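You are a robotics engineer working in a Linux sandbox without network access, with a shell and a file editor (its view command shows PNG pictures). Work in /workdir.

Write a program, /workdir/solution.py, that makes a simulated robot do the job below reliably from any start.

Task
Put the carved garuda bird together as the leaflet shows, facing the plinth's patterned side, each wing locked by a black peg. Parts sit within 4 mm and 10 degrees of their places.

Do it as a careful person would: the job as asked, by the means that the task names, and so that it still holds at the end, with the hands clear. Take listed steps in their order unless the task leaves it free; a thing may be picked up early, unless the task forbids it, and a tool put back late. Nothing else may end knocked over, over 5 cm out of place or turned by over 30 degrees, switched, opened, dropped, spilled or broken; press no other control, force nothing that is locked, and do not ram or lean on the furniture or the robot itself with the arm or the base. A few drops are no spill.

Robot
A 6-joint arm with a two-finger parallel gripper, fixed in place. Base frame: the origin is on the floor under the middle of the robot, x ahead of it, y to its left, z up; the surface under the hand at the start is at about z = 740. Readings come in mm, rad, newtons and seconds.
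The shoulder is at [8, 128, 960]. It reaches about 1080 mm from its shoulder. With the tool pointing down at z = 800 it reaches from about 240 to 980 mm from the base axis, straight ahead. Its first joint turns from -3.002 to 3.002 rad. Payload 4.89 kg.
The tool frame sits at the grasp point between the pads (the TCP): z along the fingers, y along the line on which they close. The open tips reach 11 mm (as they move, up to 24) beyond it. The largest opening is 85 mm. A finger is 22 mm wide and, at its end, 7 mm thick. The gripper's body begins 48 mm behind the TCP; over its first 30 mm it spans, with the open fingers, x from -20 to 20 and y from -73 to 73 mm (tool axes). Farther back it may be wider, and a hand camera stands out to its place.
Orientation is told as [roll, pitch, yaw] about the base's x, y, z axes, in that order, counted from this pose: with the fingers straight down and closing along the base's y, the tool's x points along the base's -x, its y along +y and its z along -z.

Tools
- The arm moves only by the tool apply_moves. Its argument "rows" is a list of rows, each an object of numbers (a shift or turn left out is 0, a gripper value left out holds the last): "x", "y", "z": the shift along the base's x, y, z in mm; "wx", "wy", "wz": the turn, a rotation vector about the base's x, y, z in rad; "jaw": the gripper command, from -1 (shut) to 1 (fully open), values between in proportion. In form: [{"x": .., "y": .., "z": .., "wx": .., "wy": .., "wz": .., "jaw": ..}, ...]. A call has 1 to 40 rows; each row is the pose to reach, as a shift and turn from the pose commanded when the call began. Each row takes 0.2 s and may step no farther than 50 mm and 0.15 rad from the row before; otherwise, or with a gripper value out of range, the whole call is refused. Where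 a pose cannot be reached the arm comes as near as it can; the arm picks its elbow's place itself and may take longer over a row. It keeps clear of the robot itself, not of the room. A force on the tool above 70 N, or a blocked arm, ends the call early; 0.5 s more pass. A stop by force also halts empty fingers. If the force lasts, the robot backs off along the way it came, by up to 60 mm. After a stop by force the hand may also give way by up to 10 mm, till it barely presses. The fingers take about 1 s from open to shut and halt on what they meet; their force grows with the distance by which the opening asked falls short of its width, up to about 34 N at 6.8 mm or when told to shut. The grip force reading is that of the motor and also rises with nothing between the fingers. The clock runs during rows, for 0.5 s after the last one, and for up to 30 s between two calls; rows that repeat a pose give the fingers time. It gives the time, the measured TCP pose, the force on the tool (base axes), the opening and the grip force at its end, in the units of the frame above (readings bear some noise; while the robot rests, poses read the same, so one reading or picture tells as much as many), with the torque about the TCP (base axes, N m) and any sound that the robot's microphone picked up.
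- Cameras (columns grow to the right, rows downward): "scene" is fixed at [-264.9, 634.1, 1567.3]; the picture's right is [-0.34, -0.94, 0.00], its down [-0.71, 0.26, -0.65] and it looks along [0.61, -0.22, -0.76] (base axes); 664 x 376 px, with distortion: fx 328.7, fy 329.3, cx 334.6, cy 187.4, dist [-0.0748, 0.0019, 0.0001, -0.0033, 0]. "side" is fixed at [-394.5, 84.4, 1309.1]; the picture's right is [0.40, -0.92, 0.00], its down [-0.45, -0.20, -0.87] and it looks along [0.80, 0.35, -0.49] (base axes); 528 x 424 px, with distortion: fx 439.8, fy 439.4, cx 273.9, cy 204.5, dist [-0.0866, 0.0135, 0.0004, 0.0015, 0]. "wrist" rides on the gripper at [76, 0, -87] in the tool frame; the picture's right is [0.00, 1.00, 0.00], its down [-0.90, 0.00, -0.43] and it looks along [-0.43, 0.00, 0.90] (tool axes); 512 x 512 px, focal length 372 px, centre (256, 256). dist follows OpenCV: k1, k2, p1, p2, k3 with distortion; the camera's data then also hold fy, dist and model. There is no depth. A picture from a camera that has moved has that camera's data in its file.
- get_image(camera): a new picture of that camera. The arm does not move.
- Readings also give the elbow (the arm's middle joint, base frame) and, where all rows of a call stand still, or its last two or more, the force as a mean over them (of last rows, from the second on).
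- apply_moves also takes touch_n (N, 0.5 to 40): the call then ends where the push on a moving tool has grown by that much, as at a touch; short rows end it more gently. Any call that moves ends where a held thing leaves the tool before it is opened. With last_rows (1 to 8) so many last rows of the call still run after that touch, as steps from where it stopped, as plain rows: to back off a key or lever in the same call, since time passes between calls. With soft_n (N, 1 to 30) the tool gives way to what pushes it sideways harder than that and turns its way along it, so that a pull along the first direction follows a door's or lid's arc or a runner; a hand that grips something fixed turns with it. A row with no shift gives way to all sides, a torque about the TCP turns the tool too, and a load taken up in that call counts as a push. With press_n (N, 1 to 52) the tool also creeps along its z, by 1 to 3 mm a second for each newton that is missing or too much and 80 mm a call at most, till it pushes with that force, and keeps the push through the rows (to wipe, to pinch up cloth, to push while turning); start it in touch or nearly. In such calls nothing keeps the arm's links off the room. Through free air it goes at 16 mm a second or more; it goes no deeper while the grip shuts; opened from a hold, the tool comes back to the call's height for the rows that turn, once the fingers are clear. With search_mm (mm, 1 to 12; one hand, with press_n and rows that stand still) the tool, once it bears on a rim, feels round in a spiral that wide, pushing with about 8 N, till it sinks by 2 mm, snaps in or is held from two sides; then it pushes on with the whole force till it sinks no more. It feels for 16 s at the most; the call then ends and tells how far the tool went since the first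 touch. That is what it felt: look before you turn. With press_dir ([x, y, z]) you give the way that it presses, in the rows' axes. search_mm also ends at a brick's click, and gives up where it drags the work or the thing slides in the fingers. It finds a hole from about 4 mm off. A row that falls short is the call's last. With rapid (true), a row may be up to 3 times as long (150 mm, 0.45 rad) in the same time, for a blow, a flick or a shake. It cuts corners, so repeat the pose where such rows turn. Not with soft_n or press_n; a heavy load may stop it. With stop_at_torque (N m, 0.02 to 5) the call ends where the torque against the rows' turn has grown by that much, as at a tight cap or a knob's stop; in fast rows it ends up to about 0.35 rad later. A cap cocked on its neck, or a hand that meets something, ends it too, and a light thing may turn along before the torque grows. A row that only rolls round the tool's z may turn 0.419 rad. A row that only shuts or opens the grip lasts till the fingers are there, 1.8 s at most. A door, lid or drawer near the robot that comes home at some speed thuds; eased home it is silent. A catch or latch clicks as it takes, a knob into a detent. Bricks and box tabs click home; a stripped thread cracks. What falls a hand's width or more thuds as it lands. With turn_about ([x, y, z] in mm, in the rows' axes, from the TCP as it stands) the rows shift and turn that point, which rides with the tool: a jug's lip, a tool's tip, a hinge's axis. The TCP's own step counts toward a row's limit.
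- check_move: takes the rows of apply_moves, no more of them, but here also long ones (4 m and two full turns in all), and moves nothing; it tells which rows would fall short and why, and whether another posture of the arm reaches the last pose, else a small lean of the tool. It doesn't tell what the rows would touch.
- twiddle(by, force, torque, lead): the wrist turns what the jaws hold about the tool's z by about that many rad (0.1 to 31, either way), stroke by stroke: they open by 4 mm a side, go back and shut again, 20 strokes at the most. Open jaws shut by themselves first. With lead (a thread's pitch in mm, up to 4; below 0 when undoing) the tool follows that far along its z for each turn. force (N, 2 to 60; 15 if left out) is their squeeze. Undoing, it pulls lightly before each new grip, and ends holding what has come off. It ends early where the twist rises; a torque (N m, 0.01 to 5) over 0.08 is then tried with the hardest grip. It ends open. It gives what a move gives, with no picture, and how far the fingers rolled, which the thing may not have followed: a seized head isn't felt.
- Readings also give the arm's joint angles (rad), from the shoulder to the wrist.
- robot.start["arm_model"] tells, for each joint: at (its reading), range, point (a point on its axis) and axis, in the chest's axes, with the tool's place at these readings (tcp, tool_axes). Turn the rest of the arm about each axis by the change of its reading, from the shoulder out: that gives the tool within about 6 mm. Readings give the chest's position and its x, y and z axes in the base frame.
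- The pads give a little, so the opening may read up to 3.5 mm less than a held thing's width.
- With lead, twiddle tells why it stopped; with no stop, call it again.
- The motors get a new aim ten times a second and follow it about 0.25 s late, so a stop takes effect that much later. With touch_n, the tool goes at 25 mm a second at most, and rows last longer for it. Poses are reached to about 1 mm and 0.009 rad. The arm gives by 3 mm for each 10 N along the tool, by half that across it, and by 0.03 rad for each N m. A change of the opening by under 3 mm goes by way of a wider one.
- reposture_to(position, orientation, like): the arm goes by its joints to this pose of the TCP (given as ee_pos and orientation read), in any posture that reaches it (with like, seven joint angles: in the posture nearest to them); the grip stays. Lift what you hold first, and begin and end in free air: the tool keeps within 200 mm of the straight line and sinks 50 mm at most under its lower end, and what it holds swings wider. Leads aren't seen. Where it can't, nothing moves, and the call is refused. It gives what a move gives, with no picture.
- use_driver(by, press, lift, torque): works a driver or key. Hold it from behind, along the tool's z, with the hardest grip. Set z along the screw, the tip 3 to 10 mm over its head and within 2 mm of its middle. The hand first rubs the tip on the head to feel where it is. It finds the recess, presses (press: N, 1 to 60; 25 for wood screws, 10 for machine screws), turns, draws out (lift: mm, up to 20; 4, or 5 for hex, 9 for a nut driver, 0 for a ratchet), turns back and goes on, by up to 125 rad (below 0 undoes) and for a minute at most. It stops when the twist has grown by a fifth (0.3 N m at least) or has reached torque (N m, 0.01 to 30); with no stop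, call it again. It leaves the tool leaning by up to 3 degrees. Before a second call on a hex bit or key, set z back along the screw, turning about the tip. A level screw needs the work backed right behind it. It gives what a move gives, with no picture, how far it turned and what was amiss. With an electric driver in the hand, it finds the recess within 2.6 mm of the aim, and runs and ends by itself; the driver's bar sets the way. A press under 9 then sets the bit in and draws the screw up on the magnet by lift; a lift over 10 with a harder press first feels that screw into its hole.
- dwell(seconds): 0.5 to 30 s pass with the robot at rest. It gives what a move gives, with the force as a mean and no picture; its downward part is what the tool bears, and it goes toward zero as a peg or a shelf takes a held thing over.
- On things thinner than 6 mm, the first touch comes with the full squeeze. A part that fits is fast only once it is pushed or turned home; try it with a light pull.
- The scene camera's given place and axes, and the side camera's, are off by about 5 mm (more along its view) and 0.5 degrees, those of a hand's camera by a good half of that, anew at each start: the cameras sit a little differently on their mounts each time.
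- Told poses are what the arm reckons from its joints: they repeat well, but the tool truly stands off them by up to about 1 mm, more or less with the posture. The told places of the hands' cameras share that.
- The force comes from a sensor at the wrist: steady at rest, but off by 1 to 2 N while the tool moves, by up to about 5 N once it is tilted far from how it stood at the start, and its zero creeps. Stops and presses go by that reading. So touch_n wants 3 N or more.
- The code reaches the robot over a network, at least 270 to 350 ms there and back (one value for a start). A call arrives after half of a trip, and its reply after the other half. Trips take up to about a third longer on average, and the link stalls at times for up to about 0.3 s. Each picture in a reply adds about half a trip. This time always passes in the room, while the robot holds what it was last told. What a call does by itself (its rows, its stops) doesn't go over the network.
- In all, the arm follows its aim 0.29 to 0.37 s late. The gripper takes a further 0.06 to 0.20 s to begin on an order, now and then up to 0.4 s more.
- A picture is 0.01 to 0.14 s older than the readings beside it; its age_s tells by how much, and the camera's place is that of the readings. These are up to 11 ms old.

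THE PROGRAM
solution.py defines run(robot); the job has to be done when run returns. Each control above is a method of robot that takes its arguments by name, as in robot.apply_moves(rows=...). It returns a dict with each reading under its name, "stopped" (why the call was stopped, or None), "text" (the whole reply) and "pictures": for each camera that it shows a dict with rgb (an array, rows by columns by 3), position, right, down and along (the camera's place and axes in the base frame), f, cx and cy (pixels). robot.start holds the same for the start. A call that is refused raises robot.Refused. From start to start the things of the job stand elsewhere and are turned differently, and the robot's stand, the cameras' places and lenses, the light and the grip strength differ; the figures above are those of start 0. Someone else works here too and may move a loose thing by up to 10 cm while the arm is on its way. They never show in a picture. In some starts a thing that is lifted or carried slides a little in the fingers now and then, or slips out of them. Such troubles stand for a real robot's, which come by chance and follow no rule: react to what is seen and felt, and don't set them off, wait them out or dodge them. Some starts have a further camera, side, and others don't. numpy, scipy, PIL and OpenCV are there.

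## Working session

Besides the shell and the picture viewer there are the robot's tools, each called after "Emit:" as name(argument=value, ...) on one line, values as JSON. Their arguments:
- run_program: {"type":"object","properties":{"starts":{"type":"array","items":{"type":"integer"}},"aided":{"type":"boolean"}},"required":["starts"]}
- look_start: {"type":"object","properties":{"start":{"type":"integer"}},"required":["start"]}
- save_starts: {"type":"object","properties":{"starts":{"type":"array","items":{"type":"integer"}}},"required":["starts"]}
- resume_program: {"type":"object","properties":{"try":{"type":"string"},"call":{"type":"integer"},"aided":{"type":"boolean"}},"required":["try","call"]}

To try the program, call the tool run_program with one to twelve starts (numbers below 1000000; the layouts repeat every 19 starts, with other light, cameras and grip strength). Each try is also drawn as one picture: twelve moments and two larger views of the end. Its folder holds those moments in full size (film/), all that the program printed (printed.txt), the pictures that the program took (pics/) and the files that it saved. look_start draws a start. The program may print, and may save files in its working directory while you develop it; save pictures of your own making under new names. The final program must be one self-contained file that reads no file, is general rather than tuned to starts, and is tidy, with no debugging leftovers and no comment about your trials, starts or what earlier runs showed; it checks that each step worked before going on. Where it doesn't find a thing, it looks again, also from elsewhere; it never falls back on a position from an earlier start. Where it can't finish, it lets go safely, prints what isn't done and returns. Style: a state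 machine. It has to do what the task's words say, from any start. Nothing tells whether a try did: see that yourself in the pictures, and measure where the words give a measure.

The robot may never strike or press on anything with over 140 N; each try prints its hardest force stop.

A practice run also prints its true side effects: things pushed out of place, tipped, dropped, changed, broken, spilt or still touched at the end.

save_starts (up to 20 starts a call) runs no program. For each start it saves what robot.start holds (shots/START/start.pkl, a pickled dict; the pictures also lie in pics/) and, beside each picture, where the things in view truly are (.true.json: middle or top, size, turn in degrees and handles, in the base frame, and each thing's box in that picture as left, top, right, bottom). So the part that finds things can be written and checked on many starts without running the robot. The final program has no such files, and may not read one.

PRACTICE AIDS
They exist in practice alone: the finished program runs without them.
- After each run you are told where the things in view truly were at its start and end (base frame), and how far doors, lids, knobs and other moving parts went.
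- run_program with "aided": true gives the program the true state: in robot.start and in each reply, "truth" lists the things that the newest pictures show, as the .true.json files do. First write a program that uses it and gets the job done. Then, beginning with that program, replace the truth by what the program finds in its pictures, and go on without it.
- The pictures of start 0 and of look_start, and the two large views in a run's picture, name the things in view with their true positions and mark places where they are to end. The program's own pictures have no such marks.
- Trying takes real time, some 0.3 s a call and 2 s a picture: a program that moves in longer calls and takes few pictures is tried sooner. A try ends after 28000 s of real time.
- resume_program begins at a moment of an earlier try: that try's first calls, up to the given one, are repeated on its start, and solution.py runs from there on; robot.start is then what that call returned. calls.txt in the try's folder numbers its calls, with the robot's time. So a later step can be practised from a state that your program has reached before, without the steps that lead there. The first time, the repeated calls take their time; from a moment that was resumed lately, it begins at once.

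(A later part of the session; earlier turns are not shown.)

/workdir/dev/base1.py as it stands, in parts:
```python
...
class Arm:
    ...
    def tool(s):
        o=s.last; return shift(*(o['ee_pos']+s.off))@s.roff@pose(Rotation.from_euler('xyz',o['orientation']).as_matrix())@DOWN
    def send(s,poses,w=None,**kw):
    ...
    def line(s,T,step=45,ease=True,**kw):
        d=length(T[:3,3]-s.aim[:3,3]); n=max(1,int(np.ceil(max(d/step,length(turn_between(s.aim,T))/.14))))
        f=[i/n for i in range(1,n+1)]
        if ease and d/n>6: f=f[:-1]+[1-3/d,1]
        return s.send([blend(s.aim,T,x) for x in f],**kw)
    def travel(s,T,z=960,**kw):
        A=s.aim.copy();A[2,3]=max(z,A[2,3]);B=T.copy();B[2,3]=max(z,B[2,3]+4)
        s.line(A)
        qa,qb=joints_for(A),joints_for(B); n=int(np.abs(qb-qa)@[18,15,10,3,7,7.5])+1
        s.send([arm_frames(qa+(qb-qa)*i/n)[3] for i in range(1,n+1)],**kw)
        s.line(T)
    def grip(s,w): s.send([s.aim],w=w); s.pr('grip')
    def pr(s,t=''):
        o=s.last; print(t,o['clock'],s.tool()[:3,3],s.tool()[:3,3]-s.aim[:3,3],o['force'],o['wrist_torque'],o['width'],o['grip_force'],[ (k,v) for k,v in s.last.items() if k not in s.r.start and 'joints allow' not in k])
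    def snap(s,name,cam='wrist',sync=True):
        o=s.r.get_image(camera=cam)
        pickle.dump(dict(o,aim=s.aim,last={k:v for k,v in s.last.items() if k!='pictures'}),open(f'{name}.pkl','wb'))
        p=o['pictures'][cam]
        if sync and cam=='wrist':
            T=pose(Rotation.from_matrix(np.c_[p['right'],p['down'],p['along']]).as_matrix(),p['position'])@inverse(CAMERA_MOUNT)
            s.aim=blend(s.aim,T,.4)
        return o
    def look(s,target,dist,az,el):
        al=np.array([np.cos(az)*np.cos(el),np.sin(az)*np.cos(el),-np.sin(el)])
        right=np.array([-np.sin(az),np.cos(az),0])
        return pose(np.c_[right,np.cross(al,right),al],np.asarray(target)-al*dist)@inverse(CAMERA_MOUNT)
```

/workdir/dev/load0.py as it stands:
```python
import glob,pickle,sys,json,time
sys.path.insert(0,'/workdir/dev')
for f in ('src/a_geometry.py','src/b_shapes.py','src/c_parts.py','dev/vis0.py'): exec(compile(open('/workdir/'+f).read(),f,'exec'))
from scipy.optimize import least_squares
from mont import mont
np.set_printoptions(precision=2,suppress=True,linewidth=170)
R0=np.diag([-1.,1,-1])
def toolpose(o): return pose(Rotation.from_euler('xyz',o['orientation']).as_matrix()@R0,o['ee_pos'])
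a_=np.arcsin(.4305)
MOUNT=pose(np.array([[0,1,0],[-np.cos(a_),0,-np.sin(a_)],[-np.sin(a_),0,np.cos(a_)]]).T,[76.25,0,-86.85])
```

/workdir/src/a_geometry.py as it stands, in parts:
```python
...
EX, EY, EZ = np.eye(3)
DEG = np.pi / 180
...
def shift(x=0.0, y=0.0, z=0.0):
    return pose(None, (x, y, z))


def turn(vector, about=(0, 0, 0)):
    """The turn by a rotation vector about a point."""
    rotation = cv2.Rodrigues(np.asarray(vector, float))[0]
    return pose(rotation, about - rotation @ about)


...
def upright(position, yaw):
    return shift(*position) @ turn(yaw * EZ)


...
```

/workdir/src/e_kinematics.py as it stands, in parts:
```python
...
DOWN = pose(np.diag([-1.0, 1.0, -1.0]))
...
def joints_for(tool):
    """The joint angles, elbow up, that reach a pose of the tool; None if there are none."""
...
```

View /workdir/start0/pics/000_scene.png

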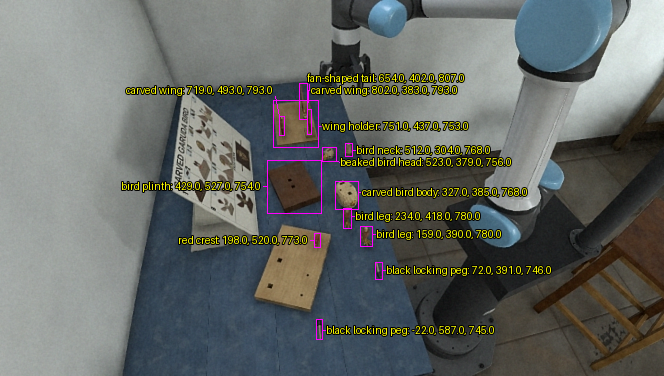

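View /workdir/start0/pics/000_wrist.png

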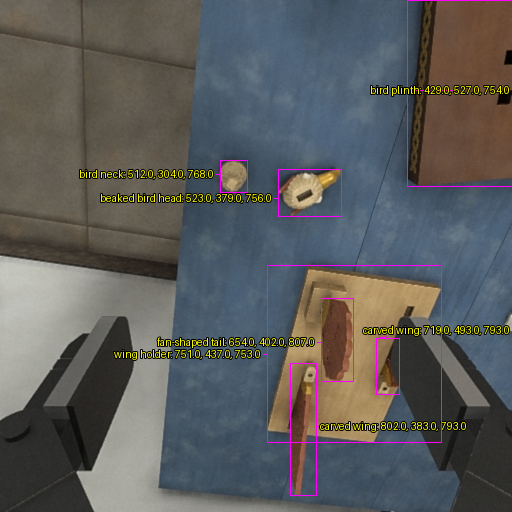

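View /workdir/tmp/leaf.png

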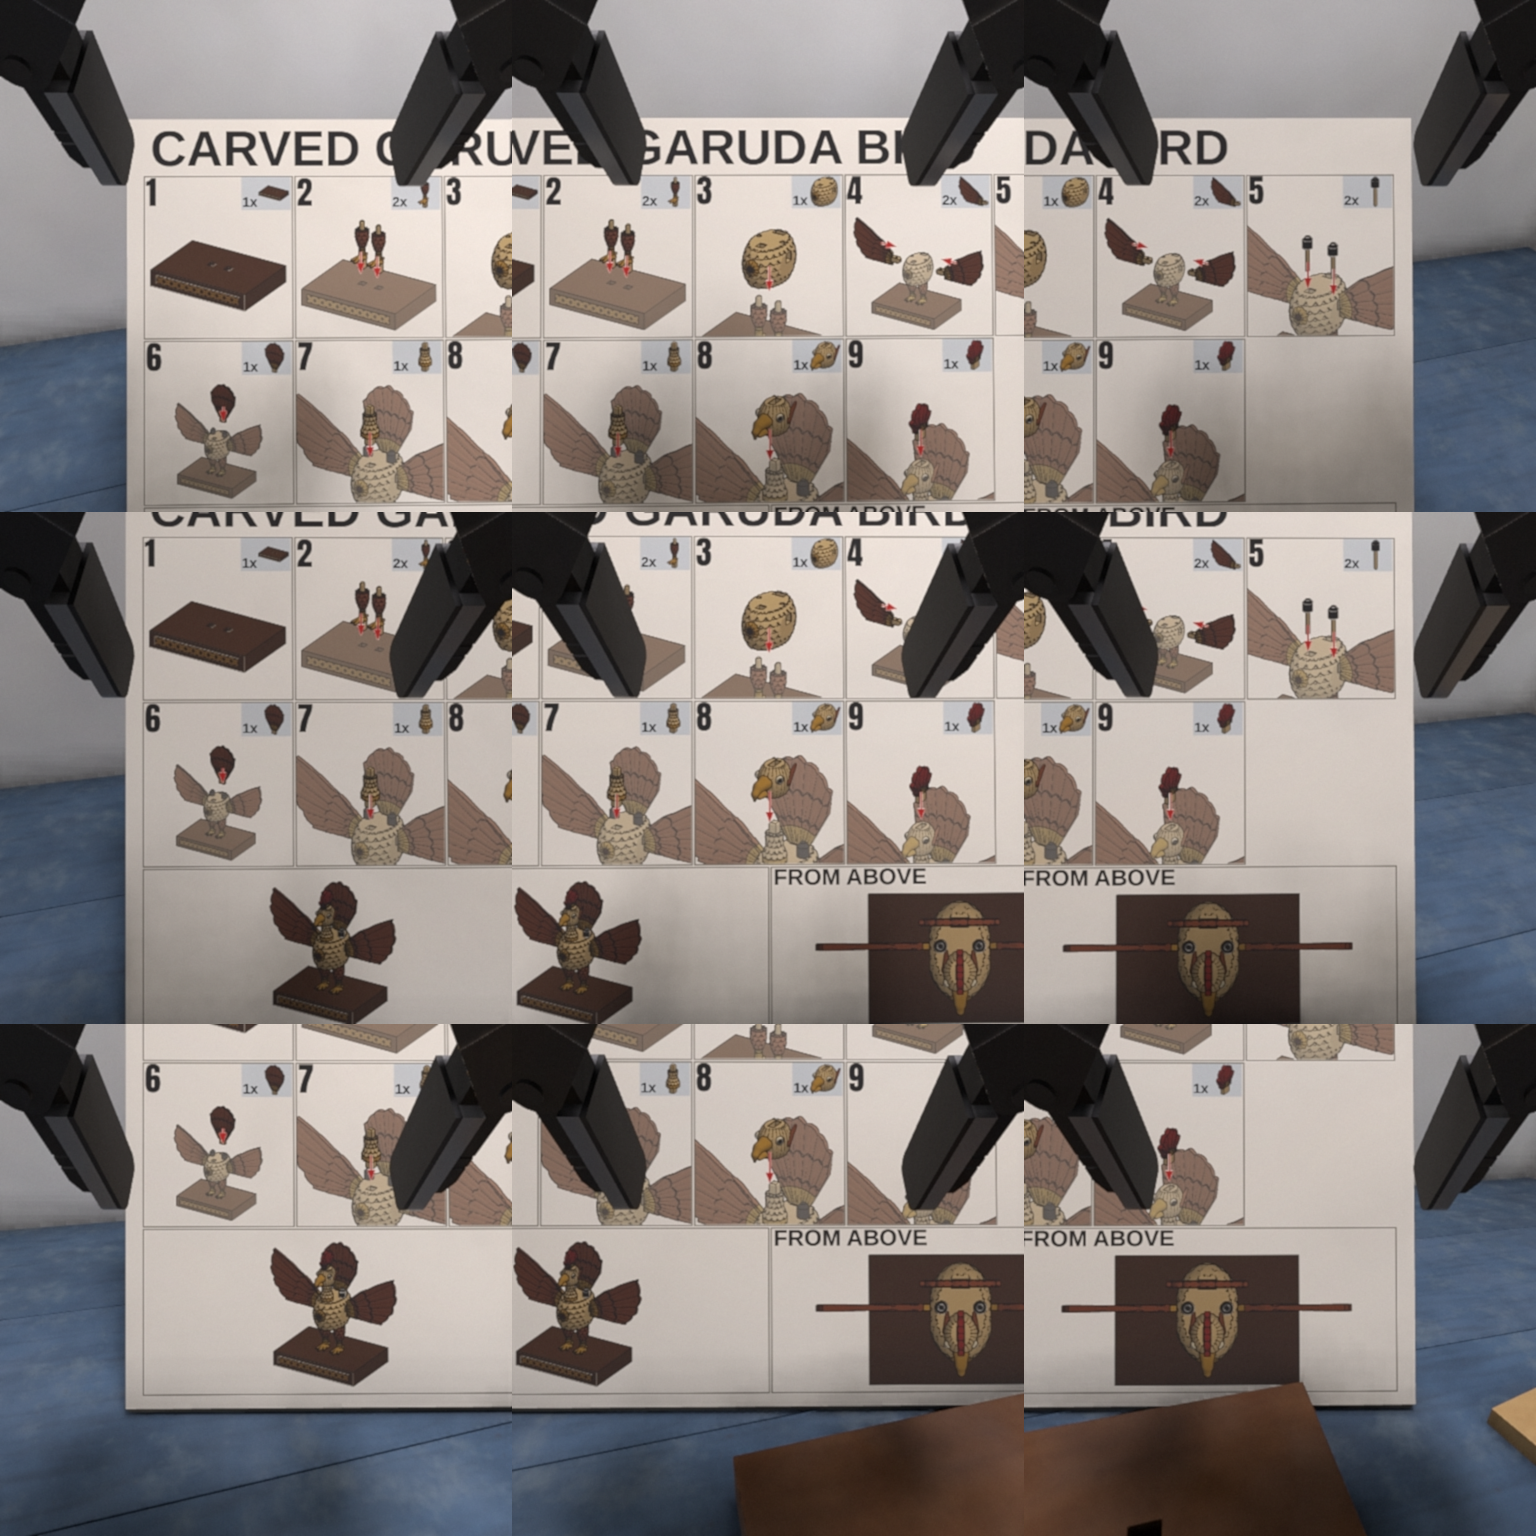

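```bash
cd /workdir && ls shots/0/pics start0/pics && cat shots/0/pics/*scene*.true.json | head -120; sed -n '/^def run/,$p' solution.py
```

```text
shots/0/pics:
000_scene.json
000_scene.png
000_scene.true.json
000_side.json
000_side.png
000_side.true.json
000_wrist.json
000_wrist.png
000_wrist.true.json

start0/pics:
000_scene.json
000_scene.png
000_side.json
000_side.png
000_wrist.json
000_wrist.png
{"time_s": 0.0, "things": [{"name": "bird plinth", "centre": [429.0, 527.0, 754.0], "size": [170.0, 120.0, 28.0], "yaw": 5.0, "tilt": 0, "foot_top_z": [740.0, 768.0], "box": [267, 160, 321, 213]}, {"name": "carved bird body", "centre": [327.0, 385.0, 768.0], "size": [56.0, 92.0, 56.0], "yaw": -81.0, "tilt": 0, "foot_top_z": [740.0, 796.0], "box": [335, 181, 358, 209]}, {"name": "bird leg", "centre": [234.0, 418.0, 780.0], "size": [22.0, 40.0, 81.0], "yaw": -96.0, "tilt": 0, "foot_top_z": [740.0, 821.0], "box": [343, 208, 351, 228]}, {"name": "carved wing", "centre": [719.0, 493.0, 793.0], "size": [127.0, 12.0, 98.0], "yaw": 171.0, "tilt": 0, "foot_top_z": [744.0, 842.0], "box": [279, 116, 284, 135]}, {"name": "black locking peg", "centre": [-22.0, 587.0, 745.0], "size": [12.0, 12.0, 47.0], "yaw": 113.0, "tilt": 83, "foot_top_z": [735.0, 755.0], "box": [316, 319, 322, 339]}, {"name": "bird leg", "centre": [159.0, 390.0, 780.0], "size": [22.0, 40.0, 81.0], "yaw": -64.0, "tilt": 0, "foot_top_z": [740.0, 821.0], "box": [360, 226, 372, 246]}, {"name": "carved wing", "centre": [802.0, 383.0, 793.0], "size": [127.0, 12.0, 98.0], "yaw": -9.0, "tilt": 0, "foot_top_z": [744.0, 842.0], "box": [299, 83, 307, 119]}, {"name": "black locking peg", "centre": [72.0, 391.0, 746.0], "size": [12.0, 12.0, 47.0], "yaw": -102.0, "tilt": 90, "foot_top_z": [740.0, 752.0], "box": [375, 262, 382, 279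]}, {"name": "fan-shaped tail", "centre": [654.0, 402.0, 807.0], "size": [76.0, 7.0, 110.0], "yaw": -9.0, "tilt": 0, "foot_top_z": [752.0, 862.0], "box": [307, 109, 311, 134]}, {"name": "bird neck", "centre": [512.0, 304.0, 768.0], "size": [25.0, 25.0, 56.0], "yaw": -33.0, "tilt": 0, "foot_top_z": [740.0, 796.0], "box": [345, 143, 352, 156]}, {"name": "beaked bird head", "centre": [523.0, 379.0, 756.0], "size": [34.0, 60.0, 32.0], "yaw": -151.0, "tilt": 0, "foot_top_z": [740.0, 772.0], "box": [322, 147, 336, 161]}, {"name": "red crest", "centre": [198.0, 520.0, 773.0], "size": [42.0, 7.0, 45.0], "yaw": -33.0, "tilt": 0, "foot_top_z": [751.0, 796.0], "box": [314, 233, 320, 247]}, {"name": "wing holder", "centre": [751.0, 437.0, 753.0], "size": [250.0, 150.0, 26.0], "yaw": -9.0, "tilt": 0, "foot_top_z": [740.0, 766.0], "box": [273, 100, 318, 147]}]}def run(robot):
    a=Arm(robot)
    T0=robot.start['truth']
    order=[t for n in('bird leg','carved bird body','carved wing','fan-shaped tail','bird neck','beaked bird head','red crest') for t in T0 if t['name']==n and t['tilt']<5]
    spec={'bird leg':((0,5,28),90,45),'carved bird body':((0,0,8),90,85),'carved wing':((-5,0,-12),0,35),'fan-shaped tail':((0,0,20),0,35),'bird neck':((0,0,22),0,45),'beaked bird head':((0,10,12),90,55),'red crest':((0,0,17),0,35)}
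    for t in order:
        off,dy,w=spec[t['name']]
        G=upright(t['centre'],t['yaw']*DEG)@shift(*off)@turn(EZ*dy*DEG)@DOWN
        G=min([G,G@turn(EZ*np.pi)],key=lambda g:9 if joints_for(g) is None else abs(joints_for(g)[5]))
        if joints_for(shift(z=180)@G) is None or joints_for(G) is None: continue
        a.travel(shift(z=50)@G,940,w=w)
        def now(o=None):
            o=o or a.last
            return min([u for u in o['truth'] if u['name']==t['name']] or [t],key=lambda u:length(u['centre']-a.tool()[:3,3]))
        u=now(robot.get_image(camera='wrist'))
        if length(np.subtract(u['centre'],t['centre']))>2: print('MOVED',t,u); continue
        def pr(s):
            u=now(); print('  ',s,a.last['clock'],np.round(apply(inverse(a.tool()),u['centre']),1),u['tilt'],a.last['width'],a.last['grip_force'],a.last['stopped'] and u)
            return a.last['stopped']
        print(t['name']); a.line(G,20); a.send([a.aim],w=0); pr('grip')
        bad=False
        d=np.r_[unit(np.array([400,400])-G[:2,3])*100,0]
        for s,P,st in(('z30',shift(z=30),10),('z80',shift(z=80),20),('z170',shift(z=170),30),('out',shift(*d)@shift(z=170),20),('back',shift(z=170),20),('down',shift(z=25),30)):
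            a.line(P@G,st)
            if pr(s): bad=True; break
        if not bad: a.line(shift(z=.3)@G,3,touch_n=4)
        a.send([a.aim],w=w)
```

```bash
cd /workdir && python3 -c "
import json,glob
for s in (3,4,12,17,18):
  d={}
  for f in glob.glob(f'shots/{s}/pics/*.true.json'):
    for t in json.load(open(f))['things']: d[(t['name'],tuple(t['centre']))]=(t['yaw'],t['tilt'])
  print(s,[(k[0].split()[-1],*[int(x) for x in k[1]],int(v[0]),v[1]) for k,v in sorted(d.items())])
"; cat runs/006_start4/printed.txt | cut -c1-150 | head -90; cat dev/cal1.py
```

```text
3 [('head', 618, 260, 756, 11, 0), ('leg', 232, 678, 780, 23, 0), ('leg', 352, 613, 780, 88, 0), ('neck', 458, 370, 768, -39, 0), ('plinth', 582, 461, 754, -3, 0), ('peg', 156, 411, 746, -19, 90), ('peg', 223, 316, 746, -3, 90), ('body', 394, 314, 768, 1, 0), ('wing', 800, 367, 793, -160, 0), ('wing', 925, 311, 793, 20, 0), ('tail', 786, 255, 807, 20, 0), ('holder', 325, 486, 751, -9, 0), ('crest', 392, 432, 773, -9, 0)]
4 [('head', 396, 324, 756, 63, 0), ('leaflet', 365, 714, 873, -23, 0), ('leg', -17, 601, 780, 170, 0), ('leg', 32, 372, 780, -16, 0), ('neck', 178, 359, 768, -53, 0), ('plinth', 370, 517, 754, -9, 0), ('peg', -85, 650, 746, -109, 90), ('peg', -18, 439, 746, -76, 90), ('body', 287, 373, 768, 66, 0), ('wing', 637, 501, 793, -179, 0), ('wing', 738, 408, 793, 1, 0), ('tail', 589, 400, 807, 1, 0), ('holder', 137, 525, 751, -27, 0), ('crest', 185, 453, 773, -27, 0)]
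12 [('head', 739, 185, 756, 47, 0), ('leaflet', 570, 634, 873, -14, 0), ('leg', 159, 620, 780, 28, 0), ('leg', 381, 297, 780, -81, 0), ('neck', 256, 615, 768, -28, 0), ('plinth', 512, 376, 754, -9, 0), ('peg', 64, 552, 746, 80, 90), ('peg', 100, 372, 746, 32, 90), ('body', 442, 223, 768, -139, 0), ('wing', 816, 390, 793, 154, 0), ('wing', 864, 262, 793, -26, 0), ('tail', 727, 322, 807, -26, 0), ('holder', 269, 427, 751, -7, 0), ('crest', 338, 376, 773, -7, 0)]
17 [('head', 418, 264, 756, 25, 0), ('leg', 76, 650, 780, 92, 0), ('leg', 121, 299, 780, 65, 0), ('neck', 234, 388, 768, -170, 0), ('plinth', 370, 446, 754, -9, 0), ('peg', -44, 474, 745, -62, 83), ('peg', 17, 350, 746, -73, 90), ('body', 199, 319, 768, 37, 0), ('wing', 657, 417, 793, 178, 0), ('wing', 752, 318, 793, -2, 0), ('tail', 602, 319, 807, -2, 0), ('holder', 110, 523, 751, -17, 0), ('crest', 169, 460, 773, -17, 0)]
18 [('head', 571, 276, 756, -107, 0), ('leaflet', 479, 725, 873, 3, 0), ('leg', 135, 337, 780, -127, 0), ('leg', 180, 395, 780, 109, 0), ('neck', 22, 372, 768, 52, 0), ('plinth', 412, 512, 754, 8, 0), ('peg', -35, 570, 746, -64, 90), ('peg', 104, 413, 746, -140, 90), ('body', 329, 306, 768, 166, 0), ('wing', 683, 449, 793, -176, 0), ('wing', 789, 362, 793, 4, 0), ('tail', 641, 346, 807, 4, 0), ('holder', 166, 510, 751, -27, 0), ('crest', 213, 437, 773, -27, 0)]
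bird leg
   grip 10.8 [-4.9 -0.4 27.2] 1 22.0 31.7 None
   z30 12.6 [-4.9 -0.3 27.9] 1 22.0 31.9 None
   z80 14.4 [-5.2 -0.7 28. ] 1 22.0 32.0 None
   z170 16.2 [-5.4 -0.5 27.9] 1 22.0 31.8 None
   out 18.6 [-4.4 -0.6 27.9] 1 22.0 31.6 None
   back 21.0 [-4.5 -0.4 27.8] 1 22.0 31.4 None
   down 23.2 [-5.3 -0.5 28.3] 1 22.0 31.6 None
bird leg
   grip 40.1 [ 4.4 -0.7 27.1] 1 22.0 32.5 None
   z30 41.9 [ 4.3 -0.8 28.1] 1 22.0 31.8 None
   z80 43.7 [ 3.9 -0.8 28.1] 1 22.0 31.6 None
   z170 45.5 [ 4.6 -0.8 27.3] 1 22.0 32.3 None
   out 47.7 [ 4.8 -1.  27.4] 1 22.0 31.7 None
   back 49.9 [ 4.4 -0.7 27.2] 1 22.0 31.6 None
   down 52.0 [ 3.6 -0.6 27.1] 1 21.6 31.4 None
carved bird body
   grip 70.6 [-0.5 -0.6  8.3] 0 56.0 32.2 None
   z30 72.4 [-0.7 -0.6  8.8] 0 56.0 31.9 None
   z80 74.1 [0.2 0.2 8.2] 0 56.0 31.5 None
   z170 75.9 [-0.1  0.2  8.6] 0 56.0 32.0 None
   out 78.3 [-0.2 -0.8  8.3] 0 56.0 31.7 None
   back 80.7 [-0.3  0.2  8. ] 0 56.0 31.6 None
   down 83.0 [-0.4 -0.6  8.3] 0 56.0 31.5 None
carved wing
   grip 102.6 [  5.1  -1.2 -11.7] 0 7.2 32.1 None
   z30 104.4 [  5.1  -1.  -11.6] 0 7.2 32.1 None
   z80 106.2 [  4.8  -1.  -11.8] 0 7.2 31.7 None
   z170 108.0 [  5.3  -1.2 -11.8] 0 7.2 31.8 None
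   out 110.2 [  5.8  -1.2 -12.4] 0 7.2 31.7 None
   back 112.4 [  5.5  -0.9 -11.8] 0 7.2 31.8 None
   down 114.7 [  5.   -1.2 -12.1] 0 7.2 31.9 None
carved wing
   grip 129.4 [ -5.   -0.7 -12.1] 0 7.2 31.9 None
   z30 131.2 [ -4.8  -0.5 -12.2] 0 7.2 32.1 None
   z80 133.0 [ -4.7  -0.7 -12.6] 0 7.2 32.1 None
   z170 134.8 [ -5.   -0.6 -12.5] 0 7.2 32.6 None
   out 137.0 [ -4.8  -0.5 -11.9] 0 7.2 32.6 None
   back 139.2 [ -5.1  -1.  -12.2] 0 7.2 31.8 None
   down 141.4 [ -4.9  -1.4 -11.9] 0 7.2 32.4 None
fan-shaped tail
   grip 157.1 [-0.2 -1.1 20.2] 0 6.8 31.3 None
   z30 158.9 [-0.1 -1.1 20.3] 0 6.8 31.5 None
   z80 160.7 [ 0.1 -0.9 19.6] 0 6.8 31.6 None
   z170 162.5 [-0.1 -1.  19.6] 0 6.8 31.4 None
   out 164.7 [-0.  -1.2 19.9] 0 6.8 31.4 None
   back 166.9 [-0.1 -0.5 20.2] 0 6.8 31.8 None
   down 169.1 [ 0.1 -0.8 20.1] 0 6.8 31.4 None
bird neck
   grip 190.1 [ 0.1  0.1 22.4] 0 20.0 32.0 None
   z30 191.9 [ 0.1 -0.4 22. ] 0 20.0 31.9 None
   z80 193.7 [-0.  -0.1 22.3] 0 20.0 31.5 None
   z170 195.5 [ 0.1  0.4 22.2] 0 20.0 32.0 None
   out 197.7 [ 0.3 -0.1 22.5] 0 20.0 31.9 None
   back 199.9 [ 0.3 -0.7 22.1] 0 20.0 31.9 None
   down 202.1 [ 0.2  0.1 22.1] 0 20.0 31.8 None
beaked bird head
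   grip 221.8 [-9.9 -0.1 12.4] 0 33.6 31.0 None
   z30 223.6 [-10.    0.3  12.2] 0 33.6 32.2 None
   z80 225.3 [-10.1   0.1  12.9] 0 33.6 32.2 None
   z170 227.1 [-9.8  0.3 12.3] 0 33.6 31.4 None
   out 229.5 [-9.7  0.2 12.9] 0 33.6 31.6 None
   back 231.9 [-9.7 -0.1 12.9] 0 33.6 31.9 None
   down 234.1 [-9.4 -0.3 12.1] 0 33.6 32.2 None
red crest
   grip 250.2 [-0.1 -0.  17. ] 0 7.2 31.7 None
   z30 252.0 [-0.1  0.1 16.6] 0 7.2 24.1 None
   z80 253.7 [-0.  -0.1 16.4] 0 7.2 31.7 None
   z170 255.5 [-0.2 -0.1 16.8] 0 7.2 31.3 None
   out 257.7 [ 0.4 -0.5 16.7] 0 7.2 31.8 None
   back 259.9 [ 0.1 -0.8 16.2] 0 7.2 31.7 None
   down 262.1 [ 0.  0. 16.] 0 7.2 32.0 None
exec(open('/workdir/dev/load0.py').read())
pl=Thing('plinth',upright((370,517,740),-9*DEG))
files=sorted(glob.glob('runs/003_start4/p0_*.pkl'))+['runs/004_start4/s0.pkl','runs/004_start4/s2.pkl']
for mode in ('ee','told'):
  for usef in (1,0):
    V=[]
    for fn in files:
        d=pickle.load(open(fn,'rb')); V.append(View(d['pictures']['wrist'],toolpose(d['last'])@MOUNT if mode=='ee' else None))
    x=np.zeros(13); T0=upright((370,517,740),-9*DEG); pl.pose=T0
    for reach in (14,8,4,3,2):
        M=[measure(pl,v,reach) for v in V]; M=[(apply(inverse(pl.pose),m[0]),)+m[1:] for m in M]
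        def f(x,split=False):
            pl.pose=T0@vec2pose(x[6:]); r=[]
            for v,(P,q,n,ci) in zip(V,M):
                v.f=372.2+x[12]*usef; v.pose=v.told@vec2pose(x); r.append(((v.project(apply(pl.pose,P))-q)*n).sum(1))
            return r if split else np.concatenate(r)
        x=least_squares(f,x,loss='cauchy',f_scale=reach/4,x_scale=[1,1,1,.01,.01,.01]*2+[1]).x
        r=f(x,1)
    print(mode,x*([1,1,1,1e3,1e3,1e3]*2+[1]),np.array([np.median(abs(a)) for a in r]))
pickle.dump(vec2pose(x),open('tmp/delta4.pkl','wb'))
# ee versus camera offset in base frame
for fn in sorted(glob.glob('runs/003_start4/p*_60.pkl')):
    d=pickle.load(open(fn,'rb')); v=View(d['pictures']['wrist']); T=v.told@inverse(MOUNT); E=toolpose(d['last'])
    print(fn[16:],E[:3,3]-T[:3,3],turn_between(T,E)*1000,d['last']['joint angles'])
```

```bash
cd /workdir && cp solution.py dev/exp6.py && cat > dev/exp7.py <<'EOF'
import sys
def run(robot):
    sys.stdout=open('log.txt','w',buffering=1)
    a=Arm(robot)
    PL=upright((370,517,740),-9*DEG)
    def best(*Gs): return min([0,np.pi],key=lambda r:max(9 if joints_for(G@turn(EZ*r)) is None else abs(joints_for(G@turn(EZ*r))[5]) for G in Gs))
    def tr(n): print('   truth',[(t['centre'],t['yaw'],t['tilt']) for t in a.last['truth'] if n in t['name']])
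    for k,(c,y,sx) in enumerate((((32,372,740),-16,1),((-17,601,740),170,-1))):
        O=upright(c,y*DEG)@shift(0,5,0); g=shift(z=68)@DOWN; D=PL@shift(15*sx,5,28)
        g=g@turn(EZ*best(O@g,D@g))
        a.travel(shift(z=50)@O@g,940,w=45); a.snap(f'l{k}a'); a.line(O@g,20); a.grip(0); a.snap(f'l{k}b')
        a.travel(shift(z=10)@D@g,960); a.snap(f'l{k}c'); tr('leg')
        if k==0:
            for dx,dy in ((0,0),(1,0),(-1,0),(0,1),(0,-1),(.5,.5),(-.5,.5),(.5,-.5),(-.5,-.5)):
                a.line(shift(3,3,6)@D@g); a.line(shift(dx,dy,3)@D@g)
                a.line(shift(dx,dy,-7)@D@g,1,touch_n=4); a.pr(f'try {dx} {dy}'); print('   depth',(D@g)[2,3]-a.tool()[2,3]); tr('leg')
                T=a.aim.copy(); T[2,3]=(D@g)[2,3]+4; a.line(T,3)
        a.line(shift(4,4,6)@D@g); a.line(shift(1.5,-1,2)@D@g)
        o=a.send([a.aim]*3,press_n=12,search_mm=4); print(o['text']); a.pr('search'); print('   depth',(D@g)[2,3]-a.tool()[2,3]); tr('leg'); tr('plinth'); a.snap(f'l{k}d')
        a.grip(40); a.line(shift(z=60)@a.aim,20); tr('leg')
    a.travel(a.look(PL[:3,3]+[0,0,60],180,90*DEG,40*DEG)); a.snap('legs'); tr('leg')
EOF
cat src/a_geometry.py src/e_kinematics.py dev/base1.py dev/exp7.py > solution.py
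```

```text
(no output)
```

Emit:
run_program(starts=[4], aided=true)

```text
start 4: the program ran to its end; ended at 170 s after 74 calls; force stops 0; side effects: none; picture: runs/007_start4/film.png
truly, at the start (base frame, mm): bird plinth middle [370.0, 517.0, 754.0], turned -9.0 degrees; carved bird body middle [287.0, 373.0, 768.0], turned 66.0 degrees; bird leg middle [-17.0, 601.0, 780.0], turned 170.0 degrees; carved wing middle [637.0, 501.0, 793.0], turned -179.0 degrees; black locking peg middle [-85.0, 650.0, 746.0], turned -109.0 degrees; bird leg middle [32.0, 372.0, 780.0], turned -16.0 degrees; carved wing middle [738.0, 408.0, 793.0], turned 1.0 degrees; black locking peg middle [-18.0, 439.0, 746.0], turned -76.0 degrees; fan-shaped tail middle [589.0, 400.0, 807.0], turned 1.0 degrees; bird neck middle [178.0, 359.0, 768.0], turned -53.0 degrees; beaked bird head middle [396.0, 324.0, 756.0], turned 63.0 degrees; red crest middle [185.0, 453.0, 773.0], turned -27.0 degrees; leg holder middle [137.0, 525.0, 751.0], turned -27.0 degrees; bird leaflet middle [365.0, 714.0, 873.0], turned -23.0 degrees
truly, at the end (base frame, mm): bird plinth middle [372.0, 517.0, 754.0], turned -5.0 degrees; carved bird body middle [287.0, 373.0, 768.0], turned 66.0 degrees; bird leg middle [357.0, 519.0, 791.0], turned -5.0 degrees; carved wing middle [637.0, 501.0, 793.0], turned -179.0 degrees; black locking peg middle [-85.0, 650.0, 746.0], turned -109.0 degrees; bird leg middle [387.0, 516.0, 791.0], turned -1.0 degrees; carved wing middle [738.0, 408.0, 793.0], turned 1.0 degrees; black locking peg middle [-18.0, 439.0, 746.0], turned -76.0 degrees; fan-shaped tail middle [589.0, 400.0, 807.0], turned 1.0 degrees; bird neck middle [178.0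, 359.0, 768.0], turned -53.0 degrees; beaked bird head middle [396.0, 324.0, 756.0], turned 63.0 degrees; red crest middle [185.0, 453.0, 773.0], turned -27.0 degrees; bird leaflet middle [365.0, 714.0, 873.0], turned -22.0 degrees; leg holder middle [137.0, 525.0, 751.0], turned -27.0 degrees; wing holder middle [678.0, 452.0, 753.0], turned 1.0 degrees
```

```bash
cd /workdir && cut -c1-420 runs/007_start4/log.txt
```

```text
grip 10.7 [ 33.35 376.95 808.3 ] [-0.03  0.14  0.3 ] [0.0, 0.6, 0.7] [-0.09, -0.02, 0.0] 22.0 31.7 [('mean force', [0.06, 0.38, 0.63])]
   truth [([-17.0, 601.0, 780.0], 170.0, 0), ([385.0, 514.0, 818.0], -10.0, 1), ([137.0, 525.0, 751.0], -27.0, 0)]
try 0 0 27.6 [385.45 519.35 829.3 ] [-0.15 -0.24  0.3 ] [0.1, 0.2, 0.1] [0.0, 0.01, -0.01] 21.6 32.2 []
   depth 6.7000000000000455
   truth [([-17.0, 601.0, 780.0], 170.0, 0), ([385.0, 514.0, 801.0], -9.0, 1), ([137.0, 525.0, 751.0], -27.0, 0)]
STOP stopped in row 8: the force on the tool changed by as much as was asked; the commanded pose now lies on the row's line, as far along as the tool got [('stopped in row 8', "the force on the tool changed by as much as was asked; the commanded pose now lies on the row's line, as far along as the tool got")]
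try 1 0 34.1 [385.85 519.75 835.  ] [0. 0. 0.] [-1.0, 1.0, 0.9] [-0.05, 0.06, -0.02] 21.6 32.2 [('stopped in row 8', "the force on the tool changed by as much as was asked; the commanded pose now lies on the row's line, as far along as the tool got")]
   depth 1.0
   truth [([-17.0, 601.0, 780.0], 170.0, 0), ([386.0, 514.0, 807.0], -9.0, 0), ([137.0, 525.0, 751.0], -27.0, 0)]
try -1 0 41.0 [385.65 519.75 829.3 ] [1.05 0.16 0.3 ] [-0.2, 0.3, 0.8] [-0.04, -0.03, 0.0] 21.6 31.9 []
   depth 6.7000000000000455
   truth [([-17.0, 601.0, 780.0], 170.0, 0), ([385.0, 514.0, 801.0], -9.0, 0), ([137.0, 525.0, 751.0], -27.0, 0)]
STOP stopped in row 7: the force on the tool changed by as much as was asked; the commanded pose now lies on the row's line, as far along as the tool got [('stopped in row 7', "the force on the tool changed by as much as was asked; the commanded pose now lies on the row's line, as far along as the tool got")]
try 0 1 47.4 [386.05 520.35 834.8 ] [0. 0. 0.] [-0.4, 0.1, 0.3] [0.0, 0.08, 0.0] 21.6 32.0 [('stopped in row 7', "the force on the tool changed by as much as was asked; the commanded pose now lies on the row's line, as far along as the tool got")]
   depth 1.2000000000000455
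   truth [([-17.0, 601.0, 780.0], 170.0, 0), ([386.0, 515.0, 807.0], -9.0, 0), ([137.0, 525.0, 751.0], -27.0, 0)]
STOP stopped in row 8: the force on the tool changed by as much as was asked; the commanded pose now lies on the row's line, as far along as the tool got [('stopped in row 8', "the force on the tool changed by as much as was asked; the commanded pose now lies on the row's line, as far along as the tool got")]
try 0 -1 53.6 [385.65 519.05 834.1 ] [0. 0. 0.] [0.0, 1.6, -0.2] [0.08, 0.05, 0.0] 21.6 32.2 [('stopped in row 8', "the force on the tool changed by as much as was asked; the commanded pose now lies on the row's line, as far along as the tool got")]
   depth 1.8999999999999773
   truth [([-17.0, 601.0, 780.0], 170.0, 0), ([385.0, 514.0, 806.0], -10.0, 0), ([137.0, 525.0, 751.0], -27.0, 0)]
try 0.5 0.5 60.7 [385.85 519.75 830.4 ] [-0.25 -0.34  1.4 ] [0.0, 0.3, 1.3] [0.07, 0.08, -0.02] 21.6 31.6 []
   depth 5.600000000000023
   truth [([-17.0, 601.0, 780.0], 170.0, 0), ([385.0, 514.0, 803.0], -9.0, 0), ([137.0, 525.0, 751.0], -27.0, 0)]
try -0.5 0.5 67.8 [385.35 519.85 829.9 ] [ 0.25 -0.24  0.9 ] [0.0, -0.1, 0.0] [0.01, 0.0, 0.0] 21.6 31.7 []
   depth 6.100000000000023
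   truth [([-17.0, 601.0, 780.0], 170.0, 0), ([385.0, 514.0, 802.0], -9.0, 0), ([137.0, 525.0, 751.0], -27.0, 0)]
STOP stopped in row 6: the force on the tool changed by as much as was asked; the commanded pose now lies on the row's line, as far along as the tool got [('stopped in row 6', "the force on the tool changed by as much as was asked; the commanded pose now lies on the row's line, as far along as the tool got")]
try 0.5 -0.5 74.1 [386.45 518.45 836.3 ] [0. 0. 0.] [0.7, 0.8, 0.9] [-0.08, 0.08, -0.01] 21.6 31.8 [('stopped in row 6', "the force on the tool changed by as much as was asked; the commanded pose now lies on the row's line, as far along as the tool got")]
   depth -0.2999999999999545
   truth [([-17.0, 601.0, 780.0], 170.0, 0), ([386.0, 513.0, 809.0], -9.0, 0), ([137.0, 525.0, 751.0], -27.0, 0)]
try -0.5 -0.5 80.9 [385.35 519.35 829.  ] [0.25 0.26 0.  ] [-0.3, -0.6, 0.5] [0.09, -0.05, -0.02] 21.6 31.8 []
   depth 7.0
   truth [([-17.0, 601.0, 780.0], 170.0, 0), ([385.0, 514.0, 801.0], -9.0, 0), ([137.0, 525.0, 751.0], -27.0, 0)]
STOP None [('mean force', [-0.4, -0.27, 7.31]), ('the tool went since the first touch', [-0.1, 0.4, -1.9])]
clock: 105.3
ee_pos: [386.8, 518.9, 817.3]
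orientation: [-0.002, 0.007, -0.145]
force: [-2.6, -2.9, 8.9]
mean force: [-0.4, -0.27, 7.31]
wrist_torque: [0.03, 0.24, -0.07]
width: 21.6
grip_force: 32.2
joint angles: [0.785, 0.525, 0.0, 1.798, 2.318, 1.566, 0.93]
elbow: [206.0, 156.0, 1327.9]
joints allow a turn about the tool's z of: [2.094, -4.014]
the tool went since the first touch: [-0.1, 0.4, -1.9]
chest position: [-0.2, -0.2, 960.0]
chest axes: [[1.0, 0.0, 0.0002], [0.0, 1.0, 0.0002], [-0.0002, -0.0002, 1.0]]
search 105.3 [386.35 519.35 817.3 ] [0. 0. 0.] [-2.6, -2.9, 8.9] [0.03, 0.24, -0.07] 21.6 32.2 [('mean force', [-0.4, -0.27, 7.31]), ('the tool went since the first touch', [-0.1, 0.4, -1.9])]
   depth 18.700000000000045
   truth [([-17.0, 601.0, 780.0], 170.0, 0), ([386.0, 513.0, 792.0], 0.0, 0), ([137.0, 525.0, 751.0], -27.0, 0)]
   truth [([371.0, 515.0, 754.0], -5.0, 0)]
grip 107.8 [386.45 519.25 817.3 ] [ 0.16 -0.01 -0.02] [-0.1, -0.5, 0.3] [0.09, -0.01, -0.02] 40.0 0.1 [('mean force', [-0.16, -0.39, 0.47])]
   truth [([-17.0, 601.0, 780.0], 170.0, 0), ([386.0, 513.0, 791.0], 0.0, 0), ([137.0, 525.0, 751.0], -27.0, 0)]
grip 124.2 [-17.95 596.55 806.5 ] [-0.08  0.47 -1.5 ] [-0.1, -0.1, 0.6] [0.03, -0.01, 0.01] 21.6 31.9 [('mean force', [0.03, -0.37, 0.39])]
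   truth [([357.0, 519.0, 819.0], -9.0, 0), ([386.0, 513.0, 791.0], 0.0, 0), ([137.0, 525.0, 751.0], -27.0, 0)]
STOP stopped in row 3: it sank and bears again, or is held from two sides; the commanded pose is now the measured one [('mean force', [-0.16, -0.42, 8.14]), ('the tool went since the first touch', [-4.7, 1.7, -10.9]), ('stopped in row 3', 'it sank and bears again, or is held from two sides; the commanded pose is now the measured one')]
clock: 154.9
ee_pos: [353.2, 525.1, 823.4]
orientation: [-0.004, -0.005, -0.199]
force: [1.2, 0.7, 0.9]
mean force: [-0.16, -0.42, 8.14]
wrist_torque: [0.03, 0.11, -0.11]
width: 21.2
grip_force: 31.7
joint angles: [0.84, 0.494, 0.0, 1.833, 2.327, 1.576, 1.038]
elbow: [189.0, 154.0, 1333.9]
joints allow a turn about the tool's z of: [1.92, -4.014]
the tool went since the first touch: [-4.7, 1.7, -10.9]
chest position: [-0.1, 0.0, 960.0]
chest axes: [[1.0, 0.0, 0.0], [0.0, 1.0, 0.0], [0.0, 0.0, 1.0]]
stopped in row 3: it sank and bears again, or is held from two sides; the commanded pose is now the measured one
search 154.9 [352.75 525.55 823.4 ] [0. 0. 0.] [1.2, 0.7, 0.9] [0.03, 0.11, -0.11] 21.2 31.7 [('mean force', [-0.16, -0.42, 8.14]), ('the tool went since the first touch', [-4.7, 1.7, -10.9]), ('stopped in row 3', 'it sank and bears again, or is held from two sides; the commanded pose is now the measured one')]
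   depth 12.600000000000023
   truth [([355.0, 519.0, 799.0], -1.0, 4), ([387.0, 516.0, 791.0], -1.0, 0), ([137.0, 525.0, 751.0], -27.0, 0)]
   truth [([372.0, 517.0, 754.0], -5.0, 0)]
grip 157.2 [352.75 525.55 823.5 ] [ 0.05 -0.   -0.02] [0.5, 0.3, 0.3] [-0.04, 0.08, -0.01] 40.0 0.1 [('mean force', [0.46, 0.25, 0.41])]
   truth [([357.0, 519.0, 791.0], -5.0, 0), ([387.0, 516.0, 791.0], -1.0, 0), ([137.0, 525.0, 751.0], -27.0, 0)]
   truth [([357.0, 519.0, 791.0], -5.0, 0), ([387.0, 516.0, 791.0], -1.0, 0), ([137.0, 525.0, 751.0], -27.0, 0)]
```

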